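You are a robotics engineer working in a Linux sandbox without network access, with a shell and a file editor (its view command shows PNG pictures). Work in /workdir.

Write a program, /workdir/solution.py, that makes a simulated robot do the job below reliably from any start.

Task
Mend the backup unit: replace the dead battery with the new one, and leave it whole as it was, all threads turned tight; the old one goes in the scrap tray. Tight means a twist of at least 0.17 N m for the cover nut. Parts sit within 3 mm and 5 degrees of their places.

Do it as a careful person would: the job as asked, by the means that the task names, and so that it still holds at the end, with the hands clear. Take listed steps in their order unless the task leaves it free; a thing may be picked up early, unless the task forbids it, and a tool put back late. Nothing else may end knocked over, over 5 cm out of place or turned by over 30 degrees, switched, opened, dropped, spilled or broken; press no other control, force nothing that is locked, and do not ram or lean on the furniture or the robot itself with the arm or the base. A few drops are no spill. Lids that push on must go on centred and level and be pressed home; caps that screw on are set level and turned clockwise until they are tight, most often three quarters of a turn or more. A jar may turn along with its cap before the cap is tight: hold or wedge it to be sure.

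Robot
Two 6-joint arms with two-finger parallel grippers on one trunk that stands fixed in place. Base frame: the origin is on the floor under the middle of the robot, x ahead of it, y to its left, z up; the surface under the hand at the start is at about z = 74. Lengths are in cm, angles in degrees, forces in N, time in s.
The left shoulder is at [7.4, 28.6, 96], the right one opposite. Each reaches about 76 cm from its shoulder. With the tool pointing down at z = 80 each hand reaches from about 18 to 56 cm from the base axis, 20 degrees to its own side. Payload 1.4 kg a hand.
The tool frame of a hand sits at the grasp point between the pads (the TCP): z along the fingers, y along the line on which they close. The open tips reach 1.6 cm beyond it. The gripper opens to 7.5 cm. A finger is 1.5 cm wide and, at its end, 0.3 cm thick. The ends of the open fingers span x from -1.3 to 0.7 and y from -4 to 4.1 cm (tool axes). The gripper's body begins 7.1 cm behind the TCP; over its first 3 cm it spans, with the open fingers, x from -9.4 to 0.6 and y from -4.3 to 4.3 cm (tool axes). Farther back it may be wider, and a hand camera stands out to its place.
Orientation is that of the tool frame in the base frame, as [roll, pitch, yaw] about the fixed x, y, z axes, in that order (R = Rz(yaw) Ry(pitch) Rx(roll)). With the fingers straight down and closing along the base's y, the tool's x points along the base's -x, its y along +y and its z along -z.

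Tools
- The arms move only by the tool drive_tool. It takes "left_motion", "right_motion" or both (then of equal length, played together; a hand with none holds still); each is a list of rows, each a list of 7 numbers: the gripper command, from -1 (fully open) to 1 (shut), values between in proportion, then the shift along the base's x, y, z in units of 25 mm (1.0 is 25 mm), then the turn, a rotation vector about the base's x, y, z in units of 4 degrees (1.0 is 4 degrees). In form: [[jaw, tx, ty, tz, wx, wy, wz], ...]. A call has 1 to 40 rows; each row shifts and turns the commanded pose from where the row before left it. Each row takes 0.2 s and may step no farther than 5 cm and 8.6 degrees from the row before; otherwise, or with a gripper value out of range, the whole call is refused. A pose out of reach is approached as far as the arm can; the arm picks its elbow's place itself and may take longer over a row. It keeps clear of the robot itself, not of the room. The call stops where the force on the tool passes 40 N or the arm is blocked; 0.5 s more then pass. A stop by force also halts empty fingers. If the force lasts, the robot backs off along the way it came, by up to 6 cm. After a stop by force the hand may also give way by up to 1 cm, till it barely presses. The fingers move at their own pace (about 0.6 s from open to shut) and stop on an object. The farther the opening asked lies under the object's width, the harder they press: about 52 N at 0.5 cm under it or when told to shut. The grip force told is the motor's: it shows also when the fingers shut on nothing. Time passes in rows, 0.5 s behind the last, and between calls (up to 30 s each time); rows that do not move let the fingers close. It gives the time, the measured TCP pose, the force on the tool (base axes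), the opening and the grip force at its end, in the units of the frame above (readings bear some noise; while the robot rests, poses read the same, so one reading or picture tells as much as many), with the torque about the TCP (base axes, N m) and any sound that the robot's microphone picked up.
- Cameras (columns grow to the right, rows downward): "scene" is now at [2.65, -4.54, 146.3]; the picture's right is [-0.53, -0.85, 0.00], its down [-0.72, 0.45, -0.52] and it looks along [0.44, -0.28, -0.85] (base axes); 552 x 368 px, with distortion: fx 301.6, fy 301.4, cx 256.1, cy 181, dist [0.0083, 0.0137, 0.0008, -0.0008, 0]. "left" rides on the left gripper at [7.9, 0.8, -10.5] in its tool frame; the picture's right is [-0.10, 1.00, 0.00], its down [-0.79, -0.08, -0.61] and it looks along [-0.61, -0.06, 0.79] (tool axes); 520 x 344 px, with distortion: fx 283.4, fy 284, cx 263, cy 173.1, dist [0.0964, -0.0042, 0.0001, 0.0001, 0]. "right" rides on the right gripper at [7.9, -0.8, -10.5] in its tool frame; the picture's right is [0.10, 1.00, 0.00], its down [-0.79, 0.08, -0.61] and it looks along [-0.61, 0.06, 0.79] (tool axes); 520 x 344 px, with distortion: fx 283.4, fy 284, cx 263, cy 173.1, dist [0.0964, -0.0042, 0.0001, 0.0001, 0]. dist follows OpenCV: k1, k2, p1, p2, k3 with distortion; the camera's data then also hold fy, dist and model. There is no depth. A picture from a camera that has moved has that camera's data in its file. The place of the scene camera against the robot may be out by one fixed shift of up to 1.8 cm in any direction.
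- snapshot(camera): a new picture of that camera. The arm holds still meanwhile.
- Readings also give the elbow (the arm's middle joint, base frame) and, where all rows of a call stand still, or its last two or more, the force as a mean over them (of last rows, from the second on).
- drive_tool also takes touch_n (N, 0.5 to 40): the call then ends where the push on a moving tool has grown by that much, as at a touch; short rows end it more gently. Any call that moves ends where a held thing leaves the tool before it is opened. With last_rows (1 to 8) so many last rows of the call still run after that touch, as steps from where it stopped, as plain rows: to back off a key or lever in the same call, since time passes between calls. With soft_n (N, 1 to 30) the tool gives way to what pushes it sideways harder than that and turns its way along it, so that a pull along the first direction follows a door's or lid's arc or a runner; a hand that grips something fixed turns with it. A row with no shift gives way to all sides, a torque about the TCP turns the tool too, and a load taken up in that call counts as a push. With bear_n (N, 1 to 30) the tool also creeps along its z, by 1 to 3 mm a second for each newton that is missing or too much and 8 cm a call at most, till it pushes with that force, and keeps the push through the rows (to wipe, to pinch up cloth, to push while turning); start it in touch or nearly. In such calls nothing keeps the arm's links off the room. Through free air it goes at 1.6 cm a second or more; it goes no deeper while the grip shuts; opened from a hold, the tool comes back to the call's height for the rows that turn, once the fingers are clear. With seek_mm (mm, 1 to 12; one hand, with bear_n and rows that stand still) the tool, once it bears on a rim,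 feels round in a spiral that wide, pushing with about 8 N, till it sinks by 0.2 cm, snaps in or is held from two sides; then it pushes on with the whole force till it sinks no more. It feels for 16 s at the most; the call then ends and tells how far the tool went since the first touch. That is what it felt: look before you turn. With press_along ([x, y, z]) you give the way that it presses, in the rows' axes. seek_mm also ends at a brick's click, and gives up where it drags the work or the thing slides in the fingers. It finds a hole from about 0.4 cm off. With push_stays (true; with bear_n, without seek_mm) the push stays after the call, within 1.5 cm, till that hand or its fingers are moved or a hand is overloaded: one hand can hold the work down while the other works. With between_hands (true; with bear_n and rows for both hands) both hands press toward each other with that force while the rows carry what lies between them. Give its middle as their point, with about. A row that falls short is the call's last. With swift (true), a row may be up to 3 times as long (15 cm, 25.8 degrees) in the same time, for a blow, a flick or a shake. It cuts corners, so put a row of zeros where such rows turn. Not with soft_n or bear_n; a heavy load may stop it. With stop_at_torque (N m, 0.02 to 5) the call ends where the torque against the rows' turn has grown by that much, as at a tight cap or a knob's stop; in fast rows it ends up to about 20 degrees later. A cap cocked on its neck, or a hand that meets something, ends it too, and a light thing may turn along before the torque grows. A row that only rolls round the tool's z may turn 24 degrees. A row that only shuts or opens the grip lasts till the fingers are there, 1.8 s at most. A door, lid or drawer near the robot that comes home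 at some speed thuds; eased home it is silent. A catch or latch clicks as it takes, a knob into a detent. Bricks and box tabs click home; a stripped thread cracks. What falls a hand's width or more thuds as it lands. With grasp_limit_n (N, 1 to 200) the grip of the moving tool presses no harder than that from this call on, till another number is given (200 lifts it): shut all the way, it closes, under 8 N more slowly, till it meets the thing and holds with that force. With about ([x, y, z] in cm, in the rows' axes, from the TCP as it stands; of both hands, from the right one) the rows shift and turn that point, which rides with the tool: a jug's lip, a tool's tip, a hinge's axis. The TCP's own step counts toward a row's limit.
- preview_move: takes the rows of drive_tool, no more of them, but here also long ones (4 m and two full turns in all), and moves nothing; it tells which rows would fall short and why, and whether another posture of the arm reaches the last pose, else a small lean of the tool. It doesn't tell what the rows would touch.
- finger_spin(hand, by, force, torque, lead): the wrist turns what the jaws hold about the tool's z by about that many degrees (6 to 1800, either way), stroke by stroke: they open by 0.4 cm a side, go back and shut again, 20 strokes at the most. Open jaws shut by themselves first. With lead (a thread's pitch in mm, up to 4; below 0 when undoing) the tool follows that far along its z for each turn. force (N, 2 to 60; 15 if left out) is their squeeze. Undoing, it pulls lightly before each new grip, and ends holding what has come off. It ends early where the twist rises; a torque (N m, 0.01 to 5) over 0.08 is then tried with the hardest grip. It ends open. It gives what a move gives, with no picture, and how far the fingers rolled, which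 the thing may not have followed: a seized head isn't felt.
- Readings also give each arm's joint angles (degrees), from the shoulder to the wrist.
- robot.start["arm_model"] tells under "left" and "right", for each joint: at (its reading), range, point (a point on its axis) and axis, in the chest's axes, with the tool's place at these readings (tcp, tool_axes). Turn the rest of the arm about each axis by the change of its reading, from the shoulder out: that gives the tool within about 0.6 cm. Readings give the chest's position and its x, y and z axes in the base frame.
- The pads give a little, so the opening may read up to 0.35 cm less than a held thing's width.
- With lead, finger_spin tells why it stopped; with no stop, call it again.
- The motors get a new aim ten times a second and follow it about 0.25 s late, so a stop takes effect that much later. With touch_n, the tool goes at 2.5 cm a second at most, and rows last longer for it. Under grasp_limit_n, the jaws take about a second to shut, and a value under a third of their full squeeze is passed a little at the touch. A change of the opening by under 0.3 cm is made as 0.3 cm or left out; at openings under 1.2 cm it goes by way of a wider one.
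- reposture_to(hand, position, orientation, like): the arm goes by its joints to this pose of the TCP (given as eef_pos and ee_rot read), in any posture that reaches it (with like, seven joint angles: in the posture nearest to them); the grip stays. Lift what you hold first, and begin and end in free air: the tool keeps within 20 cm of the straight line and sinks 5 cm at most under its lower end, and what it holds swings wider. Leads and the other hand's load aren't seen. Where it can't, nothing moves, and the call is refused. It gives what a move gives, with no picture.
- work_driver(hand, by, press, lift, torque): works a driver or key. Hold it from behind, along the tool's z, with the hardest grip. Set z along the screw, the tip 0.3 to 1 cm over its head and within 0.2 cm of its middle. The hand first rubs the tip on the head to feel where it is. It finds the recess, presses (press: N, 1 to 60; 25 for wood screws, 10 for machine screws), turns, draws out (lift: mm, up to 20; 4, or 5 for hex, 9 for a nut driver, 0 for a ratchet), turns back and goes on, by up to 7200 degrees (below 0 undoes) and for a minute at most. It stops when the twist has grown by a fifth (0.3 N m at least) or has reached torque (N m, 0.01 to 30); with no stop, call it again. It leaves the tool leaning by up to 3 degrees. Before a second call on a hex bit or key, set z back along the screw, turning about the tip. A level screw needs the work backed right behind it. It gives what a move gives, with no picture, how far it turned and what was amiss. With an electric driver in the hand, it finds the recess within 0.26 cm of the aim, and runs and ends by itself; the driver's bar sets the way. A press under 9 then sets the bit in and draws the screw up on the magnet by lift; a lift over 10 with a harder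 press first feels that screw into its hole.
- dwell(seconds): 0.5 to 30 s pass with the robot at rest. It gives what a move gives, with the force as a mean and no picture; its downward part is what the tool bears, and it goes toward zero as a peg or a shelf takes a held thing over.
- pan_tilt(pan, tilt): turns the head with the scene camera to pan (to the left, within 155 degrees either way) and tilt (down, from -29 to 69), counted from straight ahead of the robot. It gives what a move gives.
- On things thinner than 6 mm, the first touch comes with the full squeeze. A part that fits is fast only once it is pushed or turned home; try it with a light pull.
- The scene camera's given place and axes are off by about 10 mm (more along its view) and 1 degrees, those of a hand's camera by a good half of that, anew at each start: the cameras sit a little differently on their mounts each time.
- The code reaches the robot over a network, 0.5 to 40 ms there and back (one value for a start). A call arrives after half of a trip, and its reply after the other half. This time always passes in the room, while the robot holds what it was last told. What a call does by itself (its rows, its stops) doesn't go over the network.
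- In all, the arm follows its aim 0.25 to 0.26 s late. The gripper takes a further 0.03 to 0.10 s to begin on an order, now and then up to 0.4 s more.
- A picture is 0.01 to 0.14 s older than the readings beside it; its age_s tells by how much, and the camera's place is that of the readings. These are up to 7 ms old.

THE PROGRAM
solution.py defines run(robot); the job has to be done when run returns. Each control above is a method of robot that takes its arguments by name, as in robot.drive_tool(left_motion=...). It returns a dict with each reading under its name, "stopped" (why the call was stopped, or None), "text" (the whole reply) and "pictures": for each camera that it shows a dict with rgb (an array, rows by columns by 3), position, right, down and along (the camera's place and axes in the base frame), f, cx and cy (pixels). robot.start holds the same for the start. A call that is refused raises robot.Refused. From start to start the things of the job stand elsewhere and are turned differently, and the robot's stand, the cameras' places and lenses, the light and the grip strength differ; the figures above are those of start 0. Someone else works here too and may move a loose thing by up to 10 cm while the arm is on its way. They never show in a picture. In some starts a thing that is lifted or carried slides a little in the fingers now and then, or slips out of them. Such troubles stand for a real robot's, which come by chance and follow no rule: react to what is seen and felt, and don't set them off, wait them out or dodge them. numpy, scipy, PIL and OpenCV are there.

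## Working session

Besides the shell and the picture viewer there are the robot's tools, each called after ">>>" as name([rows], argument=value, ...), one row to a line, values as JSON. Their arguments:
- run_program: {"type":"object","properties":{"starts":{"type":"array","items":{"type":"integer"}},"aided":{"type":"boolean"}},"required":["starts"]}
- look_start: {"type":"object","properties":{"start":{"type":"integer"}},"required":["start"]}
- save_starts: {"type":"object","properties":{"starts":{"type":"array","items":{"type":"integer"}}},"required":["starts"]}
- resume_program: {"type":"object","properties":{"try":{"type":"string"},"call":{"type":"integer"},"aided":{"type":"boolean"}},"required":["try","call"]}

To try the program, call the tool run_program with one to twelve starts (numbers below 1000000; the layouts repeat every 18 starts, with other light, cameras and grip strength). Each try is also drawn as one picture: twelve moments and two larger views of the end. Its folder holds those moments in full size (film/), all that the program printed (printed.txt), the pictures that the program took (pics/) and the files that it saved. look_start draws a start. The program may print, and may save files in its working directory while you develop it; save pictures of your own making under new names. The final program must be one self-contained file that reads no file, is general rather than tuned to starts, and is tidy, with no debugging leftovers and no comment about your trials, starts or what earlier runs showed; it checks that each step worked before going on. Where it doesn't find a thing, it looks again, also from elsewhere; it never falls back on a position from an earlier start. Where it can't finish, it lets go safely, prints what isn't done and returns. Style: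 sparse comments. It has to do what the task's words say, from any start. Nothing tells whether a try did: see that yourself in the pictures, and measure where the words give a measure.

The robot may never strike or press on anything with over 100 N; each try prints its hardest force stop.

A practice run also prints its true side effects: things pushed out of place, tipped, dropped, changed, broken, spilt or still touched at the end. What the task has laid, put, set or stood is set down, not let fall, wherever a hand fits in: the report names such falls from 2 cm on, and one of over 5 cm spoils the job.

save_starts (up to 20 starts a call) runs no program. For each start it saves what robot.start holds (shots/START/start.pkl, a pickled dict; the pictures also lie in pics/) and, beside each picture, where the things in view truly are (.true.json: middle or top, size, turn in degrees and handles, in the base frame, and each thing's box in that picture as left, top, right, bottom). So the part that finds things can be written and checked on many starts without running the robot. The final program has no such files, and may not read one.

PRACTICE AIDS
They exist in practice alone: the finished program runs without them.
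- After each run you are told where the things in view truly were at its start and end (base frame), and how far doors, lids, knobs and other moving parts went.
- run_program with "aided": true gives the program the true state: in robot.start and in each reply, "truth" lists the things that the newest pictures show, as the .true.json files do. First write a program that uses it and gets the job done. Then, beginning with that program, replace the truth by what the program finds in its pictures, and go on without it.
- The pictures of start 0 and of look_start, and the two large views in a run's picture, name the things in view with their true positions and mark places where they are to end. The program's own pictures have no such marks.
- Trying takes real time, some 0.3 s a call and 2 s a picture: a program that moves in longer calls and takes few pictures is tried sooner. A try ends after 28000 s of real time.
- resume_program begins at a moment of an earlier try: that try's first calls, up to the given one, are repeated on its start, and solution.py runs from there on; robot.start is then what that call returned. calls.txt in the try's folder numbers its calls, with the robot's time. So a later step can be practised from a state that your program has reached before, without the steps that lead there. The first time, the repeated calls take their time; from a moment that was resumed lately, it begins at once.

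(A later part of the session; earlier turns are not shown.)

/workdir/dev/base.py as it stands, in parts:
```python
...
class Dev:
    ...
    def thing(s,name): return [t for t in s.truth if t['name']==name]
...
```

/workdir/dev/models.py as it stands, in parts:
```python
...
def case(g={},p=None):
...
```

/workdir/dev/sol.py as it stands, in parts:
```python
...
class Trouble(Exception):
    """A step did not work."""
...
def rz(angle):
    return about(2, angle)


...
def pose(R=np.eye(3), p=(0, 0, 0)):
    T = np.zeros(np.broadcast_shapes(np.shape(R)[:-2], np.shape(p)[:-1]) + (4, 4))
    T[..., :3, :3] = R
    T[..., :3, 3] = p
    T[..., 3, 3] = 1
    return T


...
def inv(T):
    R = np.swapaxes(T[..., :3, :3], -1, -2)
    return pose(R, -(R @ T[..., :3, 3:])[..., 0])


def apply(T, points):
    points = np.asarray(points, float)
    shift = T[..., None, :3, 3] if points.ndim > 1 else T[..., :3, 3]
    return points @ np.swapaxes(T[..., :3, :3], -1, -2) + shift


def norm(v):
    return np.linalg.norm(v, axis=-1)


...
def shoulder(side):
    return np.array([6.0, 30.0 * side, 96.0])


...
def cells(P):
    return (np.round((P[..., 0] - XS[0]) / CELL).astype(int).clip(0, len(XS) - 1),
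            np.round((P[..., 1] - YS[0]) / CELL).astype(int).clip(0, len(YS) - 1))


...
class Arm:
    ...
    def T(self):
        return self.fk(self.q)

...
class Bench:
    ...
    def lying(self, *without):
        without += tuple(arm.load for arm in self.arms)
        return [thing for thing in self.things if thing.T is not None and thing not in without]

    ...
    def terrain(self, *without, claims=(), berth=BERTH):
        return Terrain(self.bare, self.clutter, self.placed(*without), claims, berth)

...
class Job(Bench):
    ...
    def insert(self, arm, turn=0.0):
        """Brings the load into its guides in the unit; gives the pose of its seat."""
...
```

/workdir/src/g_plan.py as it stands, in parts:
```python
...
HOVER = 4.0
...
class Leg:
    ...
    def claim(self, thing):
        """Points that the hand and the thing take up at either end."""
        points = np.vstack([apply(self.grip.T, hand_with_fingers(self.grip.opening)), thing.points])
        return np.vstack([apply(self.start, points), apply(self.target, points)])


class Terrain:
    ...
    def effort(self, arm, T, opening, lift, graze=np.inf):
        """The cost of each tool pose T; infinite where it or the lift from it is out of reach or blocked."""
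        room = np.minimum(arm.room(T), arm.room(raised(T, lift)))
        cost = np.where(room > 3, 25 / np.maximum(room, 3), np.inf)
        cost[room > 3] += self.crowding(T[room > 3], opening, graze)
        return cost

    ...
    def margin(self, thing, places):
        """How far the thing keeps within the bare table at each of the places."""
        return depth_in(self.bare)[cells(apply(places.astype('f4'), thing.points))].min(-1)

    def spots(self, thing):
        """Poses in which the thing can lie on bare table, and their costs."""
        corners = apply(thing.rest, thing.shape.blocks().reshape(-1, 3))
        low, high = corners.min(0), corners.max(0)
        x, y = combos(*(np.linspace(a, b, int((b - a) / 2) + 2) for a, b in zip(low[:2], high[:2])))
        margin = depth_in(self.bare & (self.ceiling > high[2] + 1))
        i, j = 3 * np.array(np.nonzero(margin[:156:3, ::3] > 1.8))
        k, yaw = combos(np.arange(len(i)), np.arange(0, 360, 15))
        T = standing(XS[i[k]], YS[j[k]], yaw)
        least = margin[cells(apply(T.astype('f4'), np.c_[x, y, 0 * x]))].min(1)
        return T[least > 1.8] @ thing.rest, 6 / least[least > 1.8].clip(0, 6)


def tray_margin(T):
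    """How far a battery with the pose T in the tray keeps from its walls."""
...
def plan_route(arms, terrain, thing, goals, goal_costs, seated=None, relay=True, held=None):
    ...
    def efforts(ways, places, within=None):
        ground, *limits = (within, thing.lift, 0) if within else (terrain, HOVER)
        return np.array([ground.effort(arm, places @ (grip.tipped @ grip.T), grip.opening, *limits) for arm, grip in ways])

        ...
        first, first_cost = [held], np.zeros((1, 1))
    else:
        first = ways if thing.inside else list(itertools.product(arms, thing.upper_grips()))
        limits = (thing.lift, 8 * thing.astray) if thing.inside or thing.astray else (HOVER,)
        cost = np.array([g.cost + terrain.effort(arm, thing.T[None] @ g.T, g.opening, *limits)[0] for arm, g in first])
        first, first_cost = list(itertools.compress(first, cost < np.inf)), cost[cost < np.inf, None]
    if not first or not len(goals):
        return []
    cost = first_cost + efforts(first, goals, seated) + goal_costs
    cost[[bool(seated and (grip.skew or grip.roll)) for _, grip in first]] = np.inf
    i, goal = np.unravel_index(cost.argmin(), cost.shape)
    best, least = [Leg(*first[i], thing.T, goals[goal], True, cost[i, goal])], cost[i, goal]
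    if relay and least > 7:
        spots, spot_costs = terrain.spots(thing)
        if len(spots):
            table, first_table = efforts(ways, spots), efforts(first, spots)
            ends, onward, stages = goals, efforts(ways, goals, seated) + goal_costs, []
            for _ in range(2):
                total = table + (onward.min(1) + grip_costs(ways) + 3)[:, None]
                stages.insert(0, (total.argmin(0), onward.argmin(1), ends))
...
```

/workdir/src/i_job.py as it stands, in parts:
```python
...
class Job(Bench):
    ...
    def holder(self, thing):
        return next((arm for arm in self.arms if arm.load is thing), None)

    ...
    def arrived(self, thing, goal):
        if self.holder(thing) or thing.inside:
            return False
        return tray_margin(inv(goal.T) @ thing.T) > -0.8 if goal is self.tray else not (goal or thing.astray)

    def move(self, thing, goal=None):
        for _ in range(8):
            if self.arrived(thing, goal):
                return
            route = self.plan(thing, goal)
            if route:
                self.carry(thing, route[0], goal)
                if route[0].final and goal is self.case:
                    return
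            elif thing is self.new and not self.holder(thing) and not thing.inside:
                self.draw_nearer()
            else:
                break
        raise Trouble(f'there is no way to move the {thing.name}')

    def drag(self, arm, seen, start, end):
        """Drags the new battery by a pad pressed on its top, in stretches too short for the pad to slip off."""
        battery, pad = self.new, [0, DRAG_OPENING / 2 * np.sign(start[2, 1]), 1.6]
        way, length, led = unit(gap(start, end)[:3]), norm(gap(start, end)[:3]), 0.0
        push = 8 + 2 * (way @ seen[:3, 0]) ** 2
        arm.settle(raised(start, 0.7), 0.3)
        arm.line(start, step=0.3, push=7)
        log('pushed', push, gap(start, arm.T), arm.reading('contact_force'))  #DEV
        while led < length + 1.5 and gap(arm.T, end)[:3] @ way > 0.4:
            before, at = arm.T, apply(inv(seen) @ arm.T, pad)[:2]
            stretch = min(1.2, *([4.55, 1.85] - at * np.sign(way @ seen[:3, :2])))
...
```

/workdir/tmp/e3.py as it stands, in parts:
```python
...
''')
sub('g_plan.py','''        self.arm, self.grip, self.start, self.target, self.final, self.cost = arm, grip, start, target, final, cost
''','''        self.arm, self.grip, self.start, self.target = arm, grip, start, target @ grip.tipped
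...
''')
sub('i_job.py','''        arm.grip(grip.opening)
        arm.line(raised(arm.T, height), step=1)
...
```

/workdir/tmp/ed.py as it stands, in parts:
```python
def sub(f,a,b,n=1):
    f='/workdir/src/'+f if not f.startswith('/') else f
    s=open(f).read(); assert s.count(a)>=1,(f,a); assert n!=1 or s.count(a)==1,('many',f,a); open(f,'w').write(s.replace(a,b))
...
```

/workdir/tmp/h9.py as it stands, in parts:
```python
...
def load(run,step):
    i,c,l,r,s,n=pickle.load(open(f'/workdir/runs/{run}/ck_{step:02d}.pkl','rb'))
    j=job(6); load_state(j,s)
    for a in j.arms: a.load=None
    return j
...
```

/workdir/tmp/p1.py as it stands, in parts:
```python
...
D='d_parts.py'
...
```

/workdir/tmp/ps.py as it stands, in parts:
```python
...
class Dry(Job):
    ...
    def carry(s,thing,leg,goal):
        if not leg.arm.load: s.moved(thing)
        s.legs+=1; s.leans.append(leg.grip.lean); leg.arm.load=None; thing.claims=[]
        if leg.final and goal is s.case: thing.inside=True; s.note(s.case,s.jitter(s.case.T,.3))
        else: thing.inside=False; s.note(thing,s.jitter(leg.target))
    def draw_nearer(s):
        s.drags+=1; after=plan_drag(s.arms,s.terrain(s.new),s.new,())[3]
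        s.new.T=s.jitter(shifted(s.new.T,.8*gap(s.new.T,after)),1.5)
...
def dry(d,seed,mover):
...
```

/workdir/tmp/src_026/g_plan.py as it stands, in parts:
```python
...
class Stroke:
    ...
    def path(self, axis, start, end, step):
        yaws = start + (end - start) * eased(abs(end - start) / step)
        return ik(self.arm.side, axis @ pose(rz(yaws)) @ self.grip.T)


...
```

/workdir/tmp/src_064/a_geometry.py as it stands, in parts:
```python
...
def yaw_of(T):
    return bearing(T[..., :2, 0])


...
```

```bash
cd /workdir; cat src/d_parts.py; cat src/f_arm.py
```

```text
# ---------------------------------------------------------------- the parts
# The unit's frame: origin on the table under its middle, x along it, its label towards -y.

BEIGE, CREAM, WHITE, STEEL = (170, 172, 152), (218, 215, 170), (190, 190, 185), (150, 150, 150)
GREY, DARK, BLACK, HOLE = (75, 75, 78), (45, 45, 48), (38, 38, 38), (10, 10, 10)
ORANGE, RED, YELLOW, BLUE = (200, 115, 40), (150, 40, 40), (175, 150, 25), (45, 55, 105)
GREEN, BOARD, CASING, CORROSION = (60, 140, 80), (25, 55, 35), (44, 44, 44), (130, 150, 130)
STUDS = [(-7.2, -3.1), (7.2, -3.1)]
STUD_TOP, COVER_TOP, PITCH = 9.9, 8.8, 0.08


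def case_shape():
    s = Shape(step=0.4)
    for k, (x, y) in zip((-1, 1), STUDS):
        s.box((-10, 10), (6.5 * k, 6.23 * k), (0.5, 4), GREY).box((10 * k, 9.73 * k), (-6.5, 6.5), (0.5, 4), GREY)
        s.cylinder(x, y, 0.25, (0.8, 7.5), GREY, 0).cylinder(x, y, 0.25, (7.5, STUD_TOP), STEEL, 0.5)
        for y, out in ((-4.42, -1), (0.02, 1)):
            s.box((4.93 * k, 5.26 * k), (y + 0.33 * out, y - 1.2 * out), (0.8, 2.9), DARK, step=0.3)
            s.box((3.73 * k, 5.26 * k), (y + 0.33 * out, y), (0.8, 2.9), DARK, step=0.3)
        s.box((1.8 * k, 1.57 * k), (1.9, 3.3), (1.3, 5), WHITE, step=0.25)
        s.box((-1.8, 1.8), (2.6 + 0.7 * k, 2.6 + 0.47 * k), (1.3, 5), WHITE, step=0.25)
    s.box((-10, 10), (-6.5, 6.5), (0.5, 0.8), GREY, weight=0).box((-8.8, 8.8), (0.58, 5.65), (1.26, 1.3), BOARD)
    s.box((-8.5, -4.52), (1.6, 5.2), (1.3, 3.77), GREY)
    s.box((-7.56, -5.45), (1.33, 5.48), (1.3, 4), YELLOW, 0.3, step=0.3)
    for x, y in ((5, 4.4), (6.6, 4.4), (8, 2.4)):
        s.cylinder(x, y, 0.58, (1.3, 3.12), BLUE, step=0.3)
    return s


def cover_shape():
    s = Shape((0, 0, 4), 0.4).box((-10, 10), (-6.5, 6.5), (4, COVER_TOP), BEIGE)
    printed = (COVER_TOP, COVER_TOP + 0.01)
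    for x in -8 + 0.801 * np.arange(20):
        s.box((x, x + 0.28), (2.83, 5.42), printed, BLACK, step=0.6)
    s.box((-3.51, 3.51), (-5.3, -2.29), printed, CREAM)
    return s.box((-3.16, 3.16), (-0.77, 0.77), (8.86, 10.96), BLACK, 0.2, step=0.25)


def nut_shape():
    s = Shape(step=0.2).cylinder(0, 0, 1.2, (0.42, 1.58), BLACK).cylinder(0, 0, 0.75, (0, 0.42), BLACK, 0)
    return s.cylinder(0, 0, 0.28, (1.58, 1.59), HOLE, step=0.15)


def bar_shape():
    s = Shape((0, -3.1, 6)).box((-8.2, 8.2), (-3.99, -2.21), (6, 6.47), ORANGE)
    for x, y in STUDS:
        s.cylinder(x, y, 0.34, (6.47, 6.48), BLACK, step=0.15)
    return s.box((-2.9, 2.9), (-3.8, -2.4), (6.47, 8.38), ORANGE, 0.35)


def bridge_shape():
    s = Shape((0, 2.6, 4.2), 0.25).box((-1.8, 1.8), (1.83, 3.47), (5.08, 8.13), RED, 0.28)
    s.box((-1.2, 1.2), (2.5, 2.7), (4.2, 5.08), YELLOW, weight=0)
    return s.box((-1.2, 1.2), (-0.07, 1.83), (6.6, 6.93), RED).box((-4.2, 4.2), (-1.38, -0.07), (6.58, 6.93), RED, 0.06)


def battery_shape(dead):
    s = Shape().box((-4.85, 4.85), (-2.15, 2.15), (0, 5.2), CASING)
    s.box((-2, 2), (-1.7, 0.3), (5.2, 5.21), ORANGE if dead else GREEN).box((2.85, 4.25), (0.8, 1.9), (5.2, 5.34), RED)
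    for k in (-1, 1):
        s.box((3.25 * k, 3.87 * k), (1, 1.84), (5.22, 5.6), STEEL, weight=0.5)
        if dead:
            s.box((2.3 * k, 4.2 * k), (-0.5, 1.3), (5.2, 5.21), CORROSION, weight=0)
    s.box((-4.28, 4.28), (-2.16, -2.15), (0.77, 3), STEEL if dead else WHITE)
    return s.box((-4.28, 4.28), (-2.16, -2.15), (3, 4.18), GREY if dead else GREEN)


def tray_shape():
    s = Shape(step=0.5).box((-7.5, 7.5), (-9.5, 9.5), (0, 0.4), RED, weight=0)
    for k in (-1, 1):
        s.box((-7.5, 7.5), (9.5 * k, 9.2 * k), (0, 3.5), RED).box((7.5 * k, 7.2 * k), (-9.5, 9.5), (0, 3.5), RED)
    return s


CASE, COVER, NUT, BAR, BRIDGE = case_shape(), cover_shape(), nut_shape(), bar_shape(), bridge_shape()
DEAD, NEW, TRAY = battery_shape(dead=True), battery_shape(dead=False), tray_shape()
SHELL = Shape(step=0.4).box((-10, 10), (-6.5, 6.5), (0.5, 4), GREY).plus(COVER, (0, 0, 4))
CLOSED = SHELL.plus(NUT, (*STUDS[0], COVER_TOP)).plus(NUT, (*STUDS[1], COVER_TOP))


def rolled(angle):
    """A battery's pose over the table when it is rolled about its length."""
    T = pose(rx(angle)) @ pose(p=(0, 0, -2.6))
    return raised(T, -apply(T, NEW.blocks()[0])[:, 2].min())


class Grip:
    """The tool's pose on a part. With a skew it is turned about the part's length, and the pads meet it askew.

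    With a roll it is for a battery that lies rolled so far; that is put down tipped, to settle on its next face."""

    def __init__(self, point, yaw, lean, width, cost=0.0, skew=0, roll=0):
        self.T = inv(rolled(roll)) @ pose(rx(skew) @ down(yaw, lean), point)
        self.lean, self.skew, self.roll = lean, skew, roll
        self.up, self.tipped = rx(roll)[2], rolled(roll - 62 * np.sign(roll))
        self.width, self.opening = width, min(width + (1.6 if roll else 2.2) + abs(skew) / 12, 7.5)
        self.cost = cost + abs(lean - 8) / 25 + max(0, lean - 40) / 4

    def turned(self, angle):
        grip = copy.copy(self)
        grip.T = pose(rz(angle)) @ self.T
        return grip


class Thing:
    def __init__(self, name, shape, weight=0.0, seat=(0, 0, 0), grips=(), lift=0.0, entry=0.0, rest=np.eye(4)):
        self.name, self.shape, self.weight, self.grips = name, shape, weight, list(grips)
        self.seat, self.rest = pose(p=seat), rest  # its pose in the unit, and when lying on a table
        self.lift, self.entry = lift, entry  # heights over the seat: clear of its guides, meeting them
        self.T, self.hunch, self.claims = None, [], []
        self.inside, self.astray = False, False  # astray: it has fallen and may lie anyhow
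        corners = shape.blocks().reshape(-1, 3)
        low, high = corners.min(0), corners.max(0)
        self.points = np.transpose(combos(*np.linspace(low, high, 7).T[:2], [low[2]]))

    def upper_grips(self):
        """The grips that suit the face that it lies on."""
        return [grip for grip in self.grips if self.T[2, :3] @ grip.up > 0.6]

    def shun(self, grip):
        """Makes a grip that failed, and those like it, a later choice."""
        for other in self.grips:
            other.cost += 3 * (norm(gap(other.T, grip.T) / np.repeat([1.2, 20], 3)) < 1)


def make_nut(name, stud):
    grips = [Grip((0, 0, 2.05), 0, lean, 2.3) for lean in (0, 8, 15, 22, 30, 38)]
    return Thing(name, NUT, 0.1, (*stud, COVER_TOP), grips, lift=4, entry=STUD_TOP - COVER_TOP)


def make_cover():
    leans = range(-8, 57, 8)
    grips = [Grip((0, 0, 6.75), yaw, lean, 1.55) for yaw in (0, 180) for lean in leans]
    grips += [Grip((0, 0, 6.6), yaw, lean, 6.3, cost=2) for yaw in (90, 270) for lean in leans]
    return Thing('cover', COVER, 2.0, (0, 0, 4), grips, lift=7, entry=1.4)


def make_bar():
    leans = range(-8, 57, 8)
    grips = [Grip((0, 0, 2.65), yaw, lean, 1.35, cost=1.5) for yaw in (0, 180) for lean in leans]
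    grips += [Grip((0, 0, 2.5), yaw, lean, 5.6) for yaw in (90, 270) for lean in leans]
    return Thing('clamp bar', BAR, 0.3, (0, -3.1, 6), grips, lift=5.2, entry=STUD_TOP - 6)


def make_bridge():
    grips = [Grip((0, 0, 3.6), yaw, lean, 3.55, cost) for yaw, cost in ((90, 0), (270, 3)) for lean in range(-24, 57, 8)]
    return Thing('contact bridge', BRIDGE, 0.3, (0, 2.6, 4.2), grips, lift=4, entry=0.8,
                 rest=pose(rx(32), (0, 0, 0.05)))


def make_battery(name, shape):
    grips = [Grip((x, 0, z), yaw, lean, width, abs(x) / 2, roll=roll)
             for roll, z, width in ((0, 4.4, 4.3), (-90, 3.7, 5.3), (90, 3.7, 5.3), (180, 4.4, 4.3))
             for x in (-3, -1.5, 0, 1.5, 3) for yaw in (0, 180) for lean in (-8, 0, 10, 20, 30, 40, 48, 55, 60)]
    grips += [Grip((x, -skew / 90, 4.2 - abs(skew) / 60), yaw, lean, 4.3, abs(x) / 2 + 7 + abs(skew) / 6, skew)
              for x in (-3, 0, 3) for yaw in (0, 180) for lean in (0, 15, 30, 40) for skew in (-24, -12, 12, 24)]
    return Thing(name, shape, 5.5, (0, -2.2, 0.8), grips, lift=6, entry=2.1)


# ---------------------------------------------------------------- the arms

FRICTION = np.array([0.23, 0.88, 0.58, 0.5, 0.45, 0.32])  # how far a motor trails its command
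PLAY = np.array([0.16, 0.07, 0.03, 0.07, 0.08, 0.08])  # how far a link trails its motor
STIFFNESS = np.repeat([146, 18], 3)  # N cm per degree
MOST_LEAD = 8.8  # with the command much farther from the tool, the arm counts as blocked
ROW_UNITS = np.repeat([2.5, 4], 3)


class Link:
    """The robot and its latest readings."""

    def __init__(self, robot):
        self.robot, self.readings, self.knocks = robot, dict(robot.start), 0
        note_call(robot.start); DEV['calls'] = 0  #DEV

    def call(self, name, **arguments):
        try:
            reply = getattr(self.robot, name)(**arguments)
        except self.robot.Refused as refusal:
            raise Trouble(f'{name} was refused ({refusal})') from refusal
        self.readings.update(reply)
        note_call(reply)  #DEV
        knocked = 'passed its limit' in (reply.get('stopped') or '')
        self.knocks = self.knocks + 1 if knocked else max(self.knocks - 0.1, 0)
        if knocked and self.knocks > 6:
            raise Stuck('an arm keeps meeting something')
        return reply


class Arm:
    """A soft arm. Joint angles and poses are calibrated ones; commands allow for friction and load."""

    def __init__(self, link, name):
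        self.link, self.name, self.side = link, name, 1 if name == 'left' else -1
        self.offset, self.play, self.base = np.zeros(6), np.zeros(6), np.eye(4)
        self.mount, self.mount_fit, self.jaw = None, -1.0, -1.0
        self.load, self.hold, self.weight = None, None, 0.0
        self.lag = np.r_[np.zeros(6), FRICTION]  # the error of the commanded pose, and the joints' friction
        self.doubt = np.diag(0.07 * self.lag) ** 2
        self._read()
        self._rebase()

    def _rebase(self, doubt=0.25):
        """Rows only tell changes to the robot's command; takes it to be the measured pose now."""
        self.aim, self.aim_q, self.heading = fk(self.side, self.raw), self.raw, np.zeros(6)
        self.lag[:6] = self.doubt[:6] = self.doubt[:, :6] = 0
        self.doubt[:6, :6] = np.diag(doubt * np.repeat([1, 1.6], 3)) ** 2

    def restart(self):
        self._rebase()
        self.link.call('reposture_to', hand=self.name, position=self.reading('eef_pos').tolist(),
                       orientation=self.reading('ee_rot').tolist(), like=self.reading('joint angles').tolist())
        self._read()

    def reading(self, key):
        return np.array(self.link.readings[f'{self.name}_{key}'])

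    def _read(self):
        q, scale = np.delete(self.reading('joint angles'), 2), np.repeat([200, 33], 3)
        T = pose(Rotation.from_euler('xyz', self.reading('ee_rot'), degrees=True).as_matrix(), self.reading('eef_pos'))
        J = scale[:, None] * jacobian(self.side, q)
        self.raw = q + np.linalg.solve(J.T @ J + 1100 * np.eye(6), J.T @ (scale * gap(fk(self.side, q), T)))

    def fk(self, q):
        return self.base @ fk(self.side, q)

    def ik(self, T):
        return ik(self.side, inv(self.base) @ T)

    def room(self, T):
        return slack(self.ik(T) - self.offset)

    @property
    def q(self):
        return self.raw + self.offset + self.play

    @property
    def T(self):
        return self.fk(self.q)

    @property
    def width(self):
        return float(self.reading('width'))

    def _send(self, aims, **options):
        rows = []
        for T in aims:
            for U in between(self.aim, T, *((14, 25.5) if options.get('swift') else (4.9, 8.5))):
                row = (gap(self.aim, U) / ROW_UNITS).round(2)
                rows.append([self.jaw, *row.tolist()])
                self.aim = shifted(self.aim, row * ROW_UNITS)
        for i in range(0, len(rows), 40):
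            reply = self.link.call('drive_tool', **{self.name + '_motion': rows[i:i + 40]}, **options)
            self._read()
            keep('moves3', dict(call=DEV['calls'], arm=self.name, raw=self.raw, aim=self.aim, aim_q=self.aim_q, heading=self.heading, weight=self.weight, mode=DEV.get('mode'), F=self.reading('contact_force'), M=self.reading('torque'), lag=self.lag.copy(), width=self.width, stopped=reply['stopped'], rows=len(rows) - i))  #DEV
            if reply['stopped']:
                log('STOPPED', reply['stopped'])  #DEV
                self._rebase(0.25 if 'torque' in reply['stopped'] else 2)
                return False
        return True

    def _rubbing(self, q):
        """The way and the share in which each joint's friction acts; the shoulder's grows with the reach."""
        reach = norm((apply(fk(self.side, q), -WRIST_TO_TCP) - shoulder(self.side))[:2])
        return self.heading * [1, 0.1 + reach / 44, 1, 1, 1, 1]

    def follow(self, path, free=True, push=0.0, pull=(0, 0), opening=None, **options):
        """Goes through joint angles, pushing down and pulling along with these forces if met. Free moves teach the lag."""
        start = at = turned_at = self.q
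        aims = []
        if opening is not None:
            self.jaw, aims = float(np.clip(1 - opening / 3.75, -1, 1)), [self.aim]
        for q in path:
            go = np.abs(q - at) > 0.06
            turned_at = np.where(go & (np.sign(q - at) != self.heading), at, turned_at)
            self.heading, at = np.where(go, np.sign(q - at), self.heading), np.where(go, q, at)
            self.aim_q = np.where(go, q - self.offset + self.heading * PLAY + self._rubbing(q) * self.lag[6:], self.aim_q)
            J = jacobian(self.side, q)[:3]
            lead = self.aim_q + self.offset - q + np.r_[pull, self.weight - push] @ np.degrees(J) / STIFFNESS
            command = q - self.offset + lead / max(1, norm(J @ lead) / MOST_LEAD)
            aims.append(shifted(fk(self.side, np.clip(command, *LIMITS.T)), self.lag[:6]))
        DEV['mode'] = dict(free=free, push=push, n=len(path), options=options, start=start - self.offset, at=at - self.offset, turned_at=turned_at - self.offset)  #DEV
        arrived = self._send(aims, **options)
        self.play = np.clip(turned_at - self.raw - self.offset, -PLAY, PLAY)
        if arrived and free and not push:
            miss = gap(self.T, self.fk(at))
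            if norm(miss[:3]) > 3.5 or norm(miss[3:]) > 7:
                log('SHORT', self.q - at)  #DEV
                self.restart()
                return False
            self._learn((at != start) & ((self.q - turned_at) * self.heading > np.where(turned_at == start, 0.02, 2.5)))
        return arrived

    def _learn(self, moved):
        """A Kalman step on the lag, from the joints that have come to rest behind their command."""
        self.doubt += np.diag(np.r_[np.repeat([0.013, 0.06], 3), 0.01 * FRICTION]) ** 2
        if moved.any():
            spread, rubbing = np.linalg.pinv(jacobian(self.side, self.raw), 1e-3), self._rubbing(self.raw)
            H = np.c_[spread, np.diag(rubbing)][moved]
            miss = (self.aim_q - self.raw - rubbing * self.lag[6:])[moved]
            S = H @ self.doubt @ H.T + np.diag(0.12 * (0.3 + FRICTION[moved])) ** 2 + 0.003 * H[:, :3] @ H[:, :3].T
            K = self.doubt @ H.T @ np.linalg.inv(S * max(1, miss @ np.linalg.solve(S, miss) / 12))
            self.lag, self.doubt = self.lag + K @ miss, self.doubt - K @ H @ self.doubt
            self.aim_q = self.aim_q - spread @ K[:6] @ miss

    def line(self, T, step=2.5, **options):
        end, d = self.ik(T), gap(self.T, T)
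        if slack(end - self.offset) < -4:
            raise Trouble(f'the {self.name} arm does not reach')
        shares = eased(max(norm(d[:3]), np.abs(end - self.q).max() / 3) / step)
        return self.follow(self.ik(shifted(self.T, shares[:, None] * d)), **options)

    def nudge(self, T, point=(0, 0, 0), tolerance=(0.05, 0.05, 0.1, 0.6, 0.6, 0.4), **options):
        """A fine step towards T with those joints that are worth unsticking."""
        J = jacobian(self.side, self.q, point) / np.array(tolerance)[:, None]
        miss = gap(self.T @ pose(p=point), T @ pose(p=point)) / tolerance

        def step(use):
            dq = np.linalg.lstsq(J * use, miss, rcond=None)[0]
            return dq * (np.abs(dq) > 0.07)

        def cost(dq):
            scatter = (dq != 0) * np.where(np.sign(dq) == self.heading, 0.05, 0.12) * (0.4 + FRICTION)
            return ((J @ dq - miss) ** 2).sum() + ((J * scatter) ** 2).sum()

        return self.follow([self.q + min(map(step, itertools.product((0, 1), repeat=6)), key=cost)], **options)

    def settle(self, T, within):
        for _ in range(4):
            miss = norm(gap(self.T, T)[:3])
            if miss > 0.5:
                self.line(T, step=1)
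            elif miss > within:
                self.nudge(T)

    def pulls(self, T, height):
        """Pulls lightly at what is gripped at the pose T; tells whether it comes up."""
        self.line(raised(T, height), step=0.4, push=-1.5)
        log('pull', gap(T, self.T), self.reading('contact_force'))  #DEV
        return self.T[2, 3] > T[2, 3] + 0.45 * height

    def relax(self):
        """Brings the command to where the arm is, so that it stays there when it lets go."""
        self.heading, self.aim_q = np.zeros(6), self.raw
        self.follow([self.q], free=False)

    def grip(self, opening, **options):
        self.follow([], free=False, opening=opening, **options)

    def points(self):
        """Points on the hand and on what it holds, in tool axes."""
        points = hand_with_fingers(self.width)
        return np.vstack([points, apply(inv(self.hold.T), self.load.points)]) if self.load else points

    def links(self):
        """Convex sets of points round the upper arm, the forearm and the hand."""
        cube = np.transpose(combos(*[(-5.5, 5.5)] * 3))
        joints = shoulder(self.side), self.reading('elbow'), apply(self.T, [-4.4, 0, -24])
        return [np.vstack([a + cube, b + cube]) for a, b in zip(joints, joints[1:])] + [apply(self.T, self.points())]

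    def _snapshot(self):
        return View(self.link.call('snapshot', camera=self.name)['pictures'][self.name])

    def find_mount(self):
        """Measures how the camera sits on the hand."""
        self.grip(5.5)
        view = self._snapshot()
        match = view.fit_fingers(self.width, inv(view.camera) @ fk(self.side, self.raw))
        log('mount', match.fit, untwist(inv(inv(view.camera) @ fk(self.side, self.raw)) @ match.T))  #DEV
        if match.fit > self.mount_fit:
            self.mount, self.mount_fit = match.T, match.fit

    def look(self):
        view = self._snapshot()
        view.camera = self.T @ inv(self.mount)
        view.hide_fingers(self.width, self.mount)
        keep_view(view, self.name, self.link.readings, mount=self.mount, raw=self.raw, offset=self.offset, heading=self.heading, play=self.play, base=self.base)  #DEV
        return view
```

```bash
cd /workdir/tmp; cat > ps2.py <<'E'
from ps import *
import ps
seed=int(sys.argv[1]); D={d[0]:d for d in pickle.load(open('ps_data.pkl','rb'))}
for st in map(int,sys.argv[2:]):
    j,out=dry(D[st],seed,1)
    print('==',st,out,'case',j.case.T[:2,3].round(),round(yaw_of(j.case.T)))
    seen=set()
    for l in ps.LOG:
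        if l not in seen and (j.was.split()[1] in l): print('   ',l[:170])
        seen.add(l)
E
OMP_NUM_THREADS=1 python ps2.py 1 21 32 74 122 153 161 168; sed -n 1,220p ../src/a_geometry.py
```

```text
== 21 FAIL fit the contact bridge: there is no way to move the contact bridge MOVED contact bridge [76.  7.] -90 case [52. 18.] -73
    route contact bridge l x0.0 yaw90 lean24/0 ->(70,4,-90) c7.2
    route contact bridge NONE
    route contact bridge l x0.0 yaw90 lean24/0 ->(55,19,-73) c5.0
    MOVED contact bridge [76.  7.] -90
    TROUBLE there is no way to move the contact bridge
== 32 FAIL fit the contact bridge: there is no way to move the contact bridge MOVED contact bridge [84. 28.] -104 case [55. 18.] -112
    route contact bridge l x0.0 yaw90 lean24/0 ->(76,28,-105) c7.8
    route contact bridge l x0.0 yaw90 lean24/0 ->(58,17,-112) c5.6
    MOVED contact bridge [84. 28.] -104
    route contact bridge NONE
    TROUBLE there is no way to move the contact bridge
== 74 FAIL fit the contact bridge: there is no way to move the contact bridge MOVED contact bridge [67. -4.] -89 case [51. 21.] -62
    route contact bridge l x0.0 yaw90 lean8/0 ->(64,4,-90) c4.4
    route contact bridge l x0.0 yaw90 lean16/0 ->(53,22,-62) c2.1
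    MOVED contact bridge [67. -4.] -89
    route contact bridge NONE
    TROUBLE there is no way to move the contact bridge
== 122 FAIL tighten the left nut: no arm can turn the left nut MOVED left nut [59. 32.] -28 case [56. 18.] -112
    route left nut l x0.0 yaw-0 lean30/0 ->(50,30,-30) c3.6
    stroke left 30 -320 -185 -250
    MOVED left nut [59. 32.] -28
    TROUBLE no arm can turn the left nut
== 153 FAIL fit the contact bridge: there is no way to move the contact bridge MOVED contact bridge [66. -9.] -151 case [47. 28.] -133
    route contact bridge l x0.0 yaw90 lean16/0 ->(62,-1,-150) c4.8
    route contact bridge l x0.0 yaw90 lean16/0 ->(49,26,-133) c2.3
    MOVED contact bridge [66. -9.] -151
    route contact bridge NONE
    TROUBLE there is no way to move the contact bridge
== 161 FAIL fit the contact bridge: there is no way to move the contact bridge MOVED contact bridge [70. 10.] -90 case [52. 20.] -72
    route contact bridge l x0.0 yaw90 lean16/0 ->(68,2,-90) c6.5
    route contact bridge l x0.0 yaw90 lean16/0 ->(55,20,-72) c2.9
    MOVED contact bridge [70. 10.] -90
    route contact bridge NONE
    TROUBLE there is no way to move the contact bridge
== 168 FAIL tighten the right nut: no arm can turn the right nut MOVED right nut [50. 32.] 65 case [56. 24.] -116
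    route right nut l x0.0 yaw-0 lean15/0 ->(45,32,-15) c2.6
    MOVED right nut [50. 32.] 65
    TROUBLE no arm can turn the right nut
"""Replaces the dead battery of the backup unit. Lengths in cm, angles in degrees, forces in N."""
import contextlib
import copy
import functools
import itertools

import cv2
import numpy as np
from scipy.optimize import least_squares
from scipy.spatial.transform import Rotation
import sys; sys.path.insert(0, '/workdir/dev'); from hooks import *  #DEV

TABLE = 74.0
UP = np.array([0.0, 0.0, 1.0])
FLIP = np.diag([-1.0, 1.0, -1.0])


class Trouble(Exception):
    """A step did not work."""


class Stuck(Exception):
    """An arm keeps running into something; it is not safe to go on."""


class Elsewhere(Trouble):
    """A thing is not where it was thought to be."""

    def __init__(self, thing):
        super().__init__(f'the {thing.name} is not where it was')
        self.thing = thing


# ---------------------------------------------------------------- geometry

def rot(vector):
    return Rotation.from_rotvec(vector, degrees=True).as_matrix()


def rotvec(R):
    return Rotation.from_matrix(R).as_rotvec(degrees=True)


def about(axis, angle):
    angle = np.radians(angle)
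    i, j = (axis + 1) % 3, (axis + 2) % 3
    R = np.zeros(np.shape(angle) + (3, 3))
    R[..., axis, axis] = 1
    R[..., i, i] = R[..., j, j] = np.cos(angle)
    R[..., j, i] = np.sin(angle)
    R[..., i, j] = -np.sin(angle)
    return R


def rx(angle):
    return about(0, angle)


def ry(angle):
    return about(1, angle)


def rz(angle):
    return about(2, angle)


def down(yaw, lean=0.0):
    """Tool axes with the fingers down, leaning towards the direction yaw."""
    return rz(yaw) @ ry(-np.asarray(lean)) @ FLIP


def pose(R=np.eye(3), p=(0, 0, 0)):
    T = np.zeros(np.broadcast_shapes(np.shape(R)[:-2], np.shape(p)[:-1]) + (4, 4))
    T[..., :3, :3] = R
    T[..., :3, 3] = p
    T[..., 3, 3] = 1
    return T


def standing(x, y, yaw, z=TABLE):
    return pose(rz(yaw), np.stack(np.broadcast_arrays(x, y, z), -1))


def raised(T, height):
    return pose(p=height * UP) @ T


def inv(T):
    R = np.swapaxes(T[..., :3, :3], -1, -2)
    return pose(R, -(R @ T[..., :3, 3:])[..., 0])


def apply(T, points):
    points = np.asarray(points, float)
    shift = T[..., None, :3, 3] if points.ndim > 1 else T[..., :3, 3]
    return points @ np.swapaxes(T[..., :3, :3], -1, -2) + shift


def norm(v):
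    return np.linalg.norm(v, axis=-1)


def unit(v):
    return v / np.maximum(norm(v), 1e-9)[..., None]


def bearing(v):
    return np.degrees(np.arctan2(v[..., 1], v[..., 0]))


def yaw_of(T):
    return bearing(T[..., :2, 0])


def levelled(T):
    return standing(T[0, 3], T[1, 3], yaw_of(T))


def gap(A, B):
    return np.r_[B[:3, 3] - A[:3, 3], rotvec(B[:3, :3] @ A[:3, :3].T)]


def twist(x):
    return pose(rot(x[..., 3:6]), x[..., :3])


def untwist(T):
    return gap(np.eye(4), T)


def shifted(T, d):
    """The pose that lies the gap d from T."""
    return pose(rot(d[..., 3:]) @ T[:3, :3], T[:3, 3] + d[..., :3])


def between(A, B, step, turn):
    d = gap(A, B)
    n = int(max(norm(d[:3]) / step, norm(d[3:]) / turn)) + 1
    return shifted(A, np.arange(1, n + 1)[:, None] / n * d)


def combos(*axes):
    return [a.ravel() for a in np.meshgrid(*axes, indexing='ij')]


# ---------------------------------------------------------------- kinematics

# The first joint's range is cut short where the upper arm would come up against the trunk.
LIMITS = np.array([[-148, 68], [-88, 118], [22, 175], [-87, 87], [2, 178], [-118, 118]], float)
UPPER_ARM, FOREARM, WRIST_LINK = 26.4, np.array([24.5, 0, 6]), 7.4
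WRIST_TO_TCP = np.array([4.4, 0, 16.63])


def shoulder(side):
    return np.array([6.0, 30.0 * side, 96.0])


def fk(side, q):
    q = np.moveaxis(np.asarray(q), -1, 0)
    R = rz(-side * q[0])
    p = shoulder(side) + R @ [2, 0, 0]
    for angle, link in ((q[1], UPPER_ARM * UP), (q[2] - 90, FOREARM), (q[3] - 90, -WRIST_LINK * UP)):
        R = R @ ry(angle)
        p = p + R @ link
    R = R @ rx(side * (q[4] - 90)) @ rz(side * q[5]) @ FLIP
    return pose(R, p + R @ WRIST_TO_TCP)


def ik(side, T):
    """Joint angles for tool poses; the elbow comes out overstretched where they are out of reach."""
    x, y, z = np.moveaxis(T[..., :3, 3] - T[..., :3, :3] @ WRIST_TO_TCP - shoulder(side), -1, 0)
    heading = np.arctan2(y, x)
    M = rz(-np.degrees(heading)) @ T[..., :3, :3] @ FLIP
    pitch = np.arctan2(M[..., 0, 2], M[..., 2, 2])
    r = np.hypot(x, y) - 2 + WRIST_LINK * np.sin(pitch)
    z = z + WRIST_LINK * np.cos(pitch)
    a, b = UPPER_ARM, norm(FOREARM)
    c = (r * r + z * z - a * a - b * b) / (2 * a * b)
    bend = np.arccos(np.clip(c, -1, 1))
    q2 = np.arctan2(r, z) - np.arctan2(b * np.sin(bend), a + b * np.cos(bend))
    q3 = bend + np.arctan2(FOREARM[2], FOREARM[0]) - np.maximum(c - 1, 0)
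    q5 = np.pi / 2 - side * np.arcsin(np.clip(M[..., 1, 2], -1, 1))
    q6 = side * np.arctan2(M[..., 1, 0], M[..., 1, 1])
    return np.degrees(np.stack([-side * heading, q2, q3, pitch + np.pi - q2 - q3, q5, q6], -1))


def slack(q):
    return np.minimum(q - LIMITS[:, 0], LIMITS[:, 1] - q).min(-1)


def jacobian(side, q, point=(0, 0, 0)):
    T = fk(side, np.vstack([q, q + 1e-3 * np.eye(6)])) @ pose(p=point)
    return 1e3 * np.array([gap(T[0], U) for U in T[1:]]).T


def rising(side, q):
    """Joint angles that take the tool straight up from q, 2 cm at a time, with the wrist kept still."""
    path = [q]
    for _ in range(13):
        J = jacobian(side, path[-1])[:3, :3]
        step = np.linalg.solve(J.T @ J + 0.002 * np.eye(3), 2 * J[2])
        path.append(np.clip(path[-1] + [*step, 0, 0, 0], LIMITS[:, 0] + 2, LIMITS[:, 1] - 2))


def eased(rows):
    """Fractions of a way that takes so many rows at full speed, starting and ending gently."""
    k = np.arange(1, int(rows) + 4)
    speed = np.minimum(k, k[::-1]).clip(0, 3)
    return np.cumsum(speed) / speed.sum()


def paced(side, corners):
    """Rows along a chain of joint angles."""
    corners = np.array(corners)
    rows = np.maximum(np.abs(np.diff(corners, axis=0)).max(1) / 7, norm(np.diff(fk(side, corners)[:, :3, 3], axis=0)) / 3.5)
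    at = np.r_[0, np.cumsum(rows)]
    return np.transpose([np.interp(at[-1] * eased(at[-1]), at, q) for q in corners.T])
```

```bash
cd /workdir; for d in runs/0[4-6]*; do [ -f $d/log.txt ] && grep -H "TROUBLE\|DROPPED" $d/log.txt | awk -v d=$(basename $d) '{ $1=""; $2=""; print d, $0}' | cut -c1-90 | uniq | head -4; done | awk '{k=$2" "$3" "$4" "$5" "$6" "$7" "$8; sub(/\[.*/,"",k); c[k]++} END{for(k in c) print c[k], k}' | sort -rn | head -40; ls -d runs/0[4-6]* | wc -l
```

```text
11 TROUBLE the new battery is not where
9 TROUBLE the new battery is out of
5 TROUBLE the dead battery is not where
3 TROUBLE there is no way to move
3 TROUBLE the new battery is not fitted
3 TROUBLE the fingers are held off the
3 TROUBLE the cover is not where it
3 TROUBLE the clamp bar is not fitted
3 TROUBLE in fit the new battery does
3 TROUBLE in fit the clamp bar does
3 DROPPED dead battery 
3 DROPPED cover 
2 DROPPED new battery 
1 TROUBLE the new battery has moved 
1 TROUBLE the left nut is not where
1 TROUBLE the left nut has moved 
1 TROUBLE the left arm does not reach
1 TROUBLE the dead battery has moved 
1 TROUBLE the contact bridge is not where
1 TROUBLE the clamp bar is not where
97
```

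```bash
cd /workdir; cp -r src tmp/src_069; python - <<'E'
import sys; sys.path.insert(0,'tmp')
from ed import sub
sub('g_plan.py',"""        least = margin[cells(apply(T.astype('f4'), np.c_[x, y, 0 * x]))].min(1)
        return T[least > 1.8] @ thing.rest, 6 / least[least > 1.8].clip(0, 6)
""","""        least = margin[cells(apply(T.astype('f4'), np.c_[x, y, 0 * x]))].min(1)
        T, least = T[least > 1.8], least[least > 1.8]
        stretch = np.minimum(*(norm(T[:, :2, 3] - shoulder(side)[:2]) for side in (1, -1)))
        return T @ thing.rest, 6 / least.clip(0, 6) + (stretch - 52).clip(0) / 2.5
""")
E
python build.py lib; cd tmp; OMP_NUM_THREADS=1 python ps2.py 1 21 32 74 153 161
```

```text
2132 lines
== 21 FAIL fit the contact bridge: there is no way to move the contact bridge MOVED contact bridge [67. -8.] -150 case [52. 18.] -73
    route contact bridge l x0.0 yaw90 lean24/0 ->(62,-12,-150) c11.7
    route contact bridge l x0.0 yaw90 lean24/0 ->(55,19,-73) c5.1
    MOVED contact bridge [67. -8.] -150
    route contact bridge NONE
    TROUBLE there is no way to move the contact bridge
== 32 FAIL put the dead battery in the scrap tray: there is no way to move the dead battery  case [55. 18.] -112Traceback (most recent call last):
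  File "/workdir/tmp/ps2.py", line 9, in <module>
    if l not in seen and (j.was.split()[1] in l): print('   ',l[:170])
                          ~~~~~~~~~~~~~^^^
IndexError: list index out of range
```

```bash
cd /workdir; cp tmp/src_069/g_plan.py src/g_plan.py; python build.py lib; cd tmp; cat > ps3.py <<'E'
from ps import *
import ps
D={d[0]:d for d in pickle.load(open('ps_data.pkl','rb'))}
old=Dry.plan
def plan(s,thing,goal,without=()):
    r=old(s,thing,goal,without)
    if thing is s.bridge and goal is None and thing.inside and r:
        claims=[c for o in s.things if o is not thing for c in o.claims]
        ter=s.terrain(thing,claims=claims); goals,costs=ter.spots(thing); rows=[]
        for arm in s.arms:
            for g in thing.grips:
                c0=g.cost+ter.effort(arm,thing.T[None]@g.T,g.opening,thing.lift,0)[0]
                if c0<np.inf:
                    c=c0+ter.effort(arm,goals@g.T,g.opening,HOVER)+costs+norm(goals[:,:2,3]-s.case.T[:2,3])/30
                    d=norm(goals[:,:2,3]-shoulder(arm.side)[:2])
                    rows+=[(d[k],c[k],arm.name[0],g.lean,goals[k,:2,3],yaw_of(goals[k])) for k in np.flatnonzero(c<np.inf)]
        rows.sort(key=lambda r:r[0]); best=np.inf; out=[]
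        for r_ in rows:
            if r_[1]<best-.7: best=r_[1]; out.append('d%.0f c%.1f %s%d (%.0f,%.0f,%.0f)'%(*r_[:4],*r_[4],r_[5]))
        print('   ',' | '.join(out[-5:]))
    return r
Dry.plan=plan
seen=set()
for st in D:
    if st%18 in seen: continue
    seen.add(st%18); print('layout',st%18,end=''); dry(D[st],0,0)
E
OMP_NUM_THREADS=1 python ps3.py
```

```text
2130 lines
layout 0    d18 c9.2 r8 (22,-24,90) | d21 c7.6 r-24 (27,-30,0) | d21 c6.9 r-8 (27,-34,180) | d23 c6.2 r-8 (28,-36,180) | d29 c5.5 r8 (34,-36,-165)
layout 1    d33 c12.6 l0 (34,14,150) | d34 c8.4 l0 (38,17,-60) | d34 c5.7 l8 (38,17,-60) | d42 c4.7 l8 (42,52,-105) | d60 c4.0 l8 (66,26,-75)
layout 3    d64 c9.0 l8 (63,2,-105) | d68 c8.1 l24 (69,5,-75) | d70 c7.2 l24 (70,4,-90)
layout 4    d44 c8.0 l-8 (38,-1,-90) | d44 c7.2 l0 (38,-1,-90) | d45 c6.4 l8 (39,-1,-75) | d46 c5.5 l0 (46,52,-105) | d59 c4.6 l8 (58,4,-165)
layout 5    d60 c7.7 l0 (64,18,-60) | d63 c7.0 l8 (69,28,-60) | d66 c5.8 l16 (64,-1,-90)
layout 7    d39 c6.7 l8 (42,46,-105) | d58 c5.8 l16 (57,58,-90) | d61 c5.0 l16 (60,59,-75)
layout 10    d32 c7.5 l8 (38,32,-75) | d49 c6.1 l16 (40,65,-90) | d66 c5.0 l16 (69,10,-75)
layout 12    d34 c7.7 l0 (38,42,-90) | d34 c6.3 l8 (38,42,-90) | d60 c5.6 l16 (57,-1,-75)
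layout 13    d57 c6.2 l8 (48,68,-105)
layout 14    d63 c11.0 l16 (69,30,-135) | d63 c8.0 l16 (69,30,-120) | d66 c7.2 l16 (72,32,-105)
layout 16    d49 c6.5 l0 (45,59,-90) | d49 c5.3 l8 (45,59,-90) | d52 c4.5 l8 (56,47,-135) | d56 c3.6 l8 (58,48,-120)
layout 17    d60 c7.6 l8 (66,28,-105) | d63 c6.8 l8 (69,24,-105)
layout 2    d42 c12.1 l0 (40,54,-150) | d42 c9.7 l0 (40,54,-105) | d42 c6.1 l8 (40,54,-105) | d44 c5.1 l8 (40,58,-75)
layout 6    d58 c7.5 l16 (48,70,-90) | d66 c6.8 l24 (69,11,-75)
layout 8    d34 c12.3 l16 (38,42,-90) | d34 c9.4 l24 (38,42,-90) | d45 c8.7 l24 (42,58,-60) | d66 c7.5 l24 (63,-2,-90)
layout 9    d56 c6.6 l0 (62,24,-30) | d56 c5.4 l0 (62,23,-45) | d57 c4.5 l8 (63,24,-45)
layout 11    d29 c7.1 l-8 (32,16,-105) | d29 c6.3 l0 (32,16,-105) | d29 c5.5 l0 (33,18,-30) | d31 c4.7 l8 (33,16,-75) | d50 c4.0 l8 (56,23,-30)
layout 15    d20 c7.6 l0 (26,32,0) | d20 c6.7 l8 (26,35,0) | d21 c6.0 l8 (26,22,180) | d23 c5.2 l8 (28,30,-150) | d36 c4.2 l8 (33,54,-105)
```

```bash
cd /workdir; python - <<'E'
import sys; sys.path.insert(0,'tmp')
from ed import sub
sub('g_plan.py',"""    cost = first_cost + efforts(first, goals, seated) + goal_costs
""","""    cost = first_cost + efforts(first, goals, seated) + goal_costs
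    if not relay:  # what is put aside should not lie at arm's length
        cost += [(norm(goals[:, :2, 3] - shoulder(arm.side)[:2]) - 55).clip(0) / 4 for arm, _ in first]
""")
sub('i_job.py',"""                self.draw_nearer()
            else:
                break
        raise Trouble(f'there is no way to move the {thing.name}')
""","""                self.draw_nearer()
            elif not self.make_way(thing, goal):
                break
        raise Trouble(f'there is no way to move the {thing.name}')

    def make_way(self, thing, goal):
        \"\"\"Moves a part that lies in the thing's way to another spot; tells whether there was one.\"\"\"
        for other in () if self.holder(thing) else self.lying(thing, self.case, self.tray):
            if not other.inside and not self.arrived(other, self.tray):
                thing.claims = [leg.claim(thing) for leg in self.plan(thing, goal, (other,))]
                if thing.claims and (route := self.plan(other, None)):
                    self.carry(other, route[0], None)
                    return True
        return False
""")
E
python build.py lib; cd tmp; cat > ps4.py <<'E'
from ps import *
import ps
D={d[0]:d for d in pickle.load(open('ps_data.pkl','rb'))}
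for st in (122,168):
    j,out=dry(D[st],1,1); print(out)
    for nut in j.nuts:
        if not nut.inside:
            ter=j.terrain(nut); places=nut.T@pose(rz(np.arange(0,360,15)))
            print(nut.name,(inv(j.case.T)@nut.T)[:2,3].round(1),[(a.name[0],g.lean,round(ter.effort(a,places@g.T,g.opening,HOVER).min(),1)) for a in j.arms for g in nut.grips])
E
OMP_NUM_THREADS=1 python ps4.py
```

```text
2142 lines
FAIL tighten the left nut: no arm can turn the left nut MOVED left nut [59. 32.] -28
left nut [-14.2  -2. ] [('l', 0, np.float64(inf)), ('l', 8, np.float64(inf)), ('l', 15, np.float64(inf)), ('l', 22, np.float64(inf)), ('l', 30, np.float64(inf)), ('l', 38, np.float64(inf)), ('r', 0, np.float64(inf)), ('r', 8, np.float64(inf)), ('r', 15, np.float64(inf)), ('r', 22, np.float64(inf)), ('r', 30, np.float64(inf)), ('r', 38, np.float64(inf))]
right nut [-18.4 -11.1] [('l', 0, np.float64(1.3)), ('l', 8, np.float64(0.9)), ('l', 15, np.float64(0.7)), ('l', 22, np.float64(0.5)), ('l', 30, np.float64(0.5)), ('l', 38, np.float64(0.6)), ('r', 0, np.float64(inf)), ('r', 8, np.float64(inf)), ('r', 15, np.float64(inf)), ('r', 22, np.float64(inf)), ('r', 30, np.float64(inf)), ('r', 38, np.float64(inf))]
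FAIL tighten the right nut: no arm can turn the right nut MOVED right nut [50. 32.] 65
right nut [-5.1 -9.1] [('l', 0, np.float64(inf)), ('l', 8, np.float64(inf)), ('l', 15, np.float64(inf)), ('l', 22, np.float64(inf)), ('l', 30, np.float64(inf)), ('l', 38, np.float64(inf)), ('r', 0, np.float64(inf)), ('r', 8, np.float64(inf)), ('r', 15, np.float64(inf)), ('r', 22, np.float64(inf)), ('r', 30, np.float64(inf)), ('r', 38, np.float64(inf))]
```

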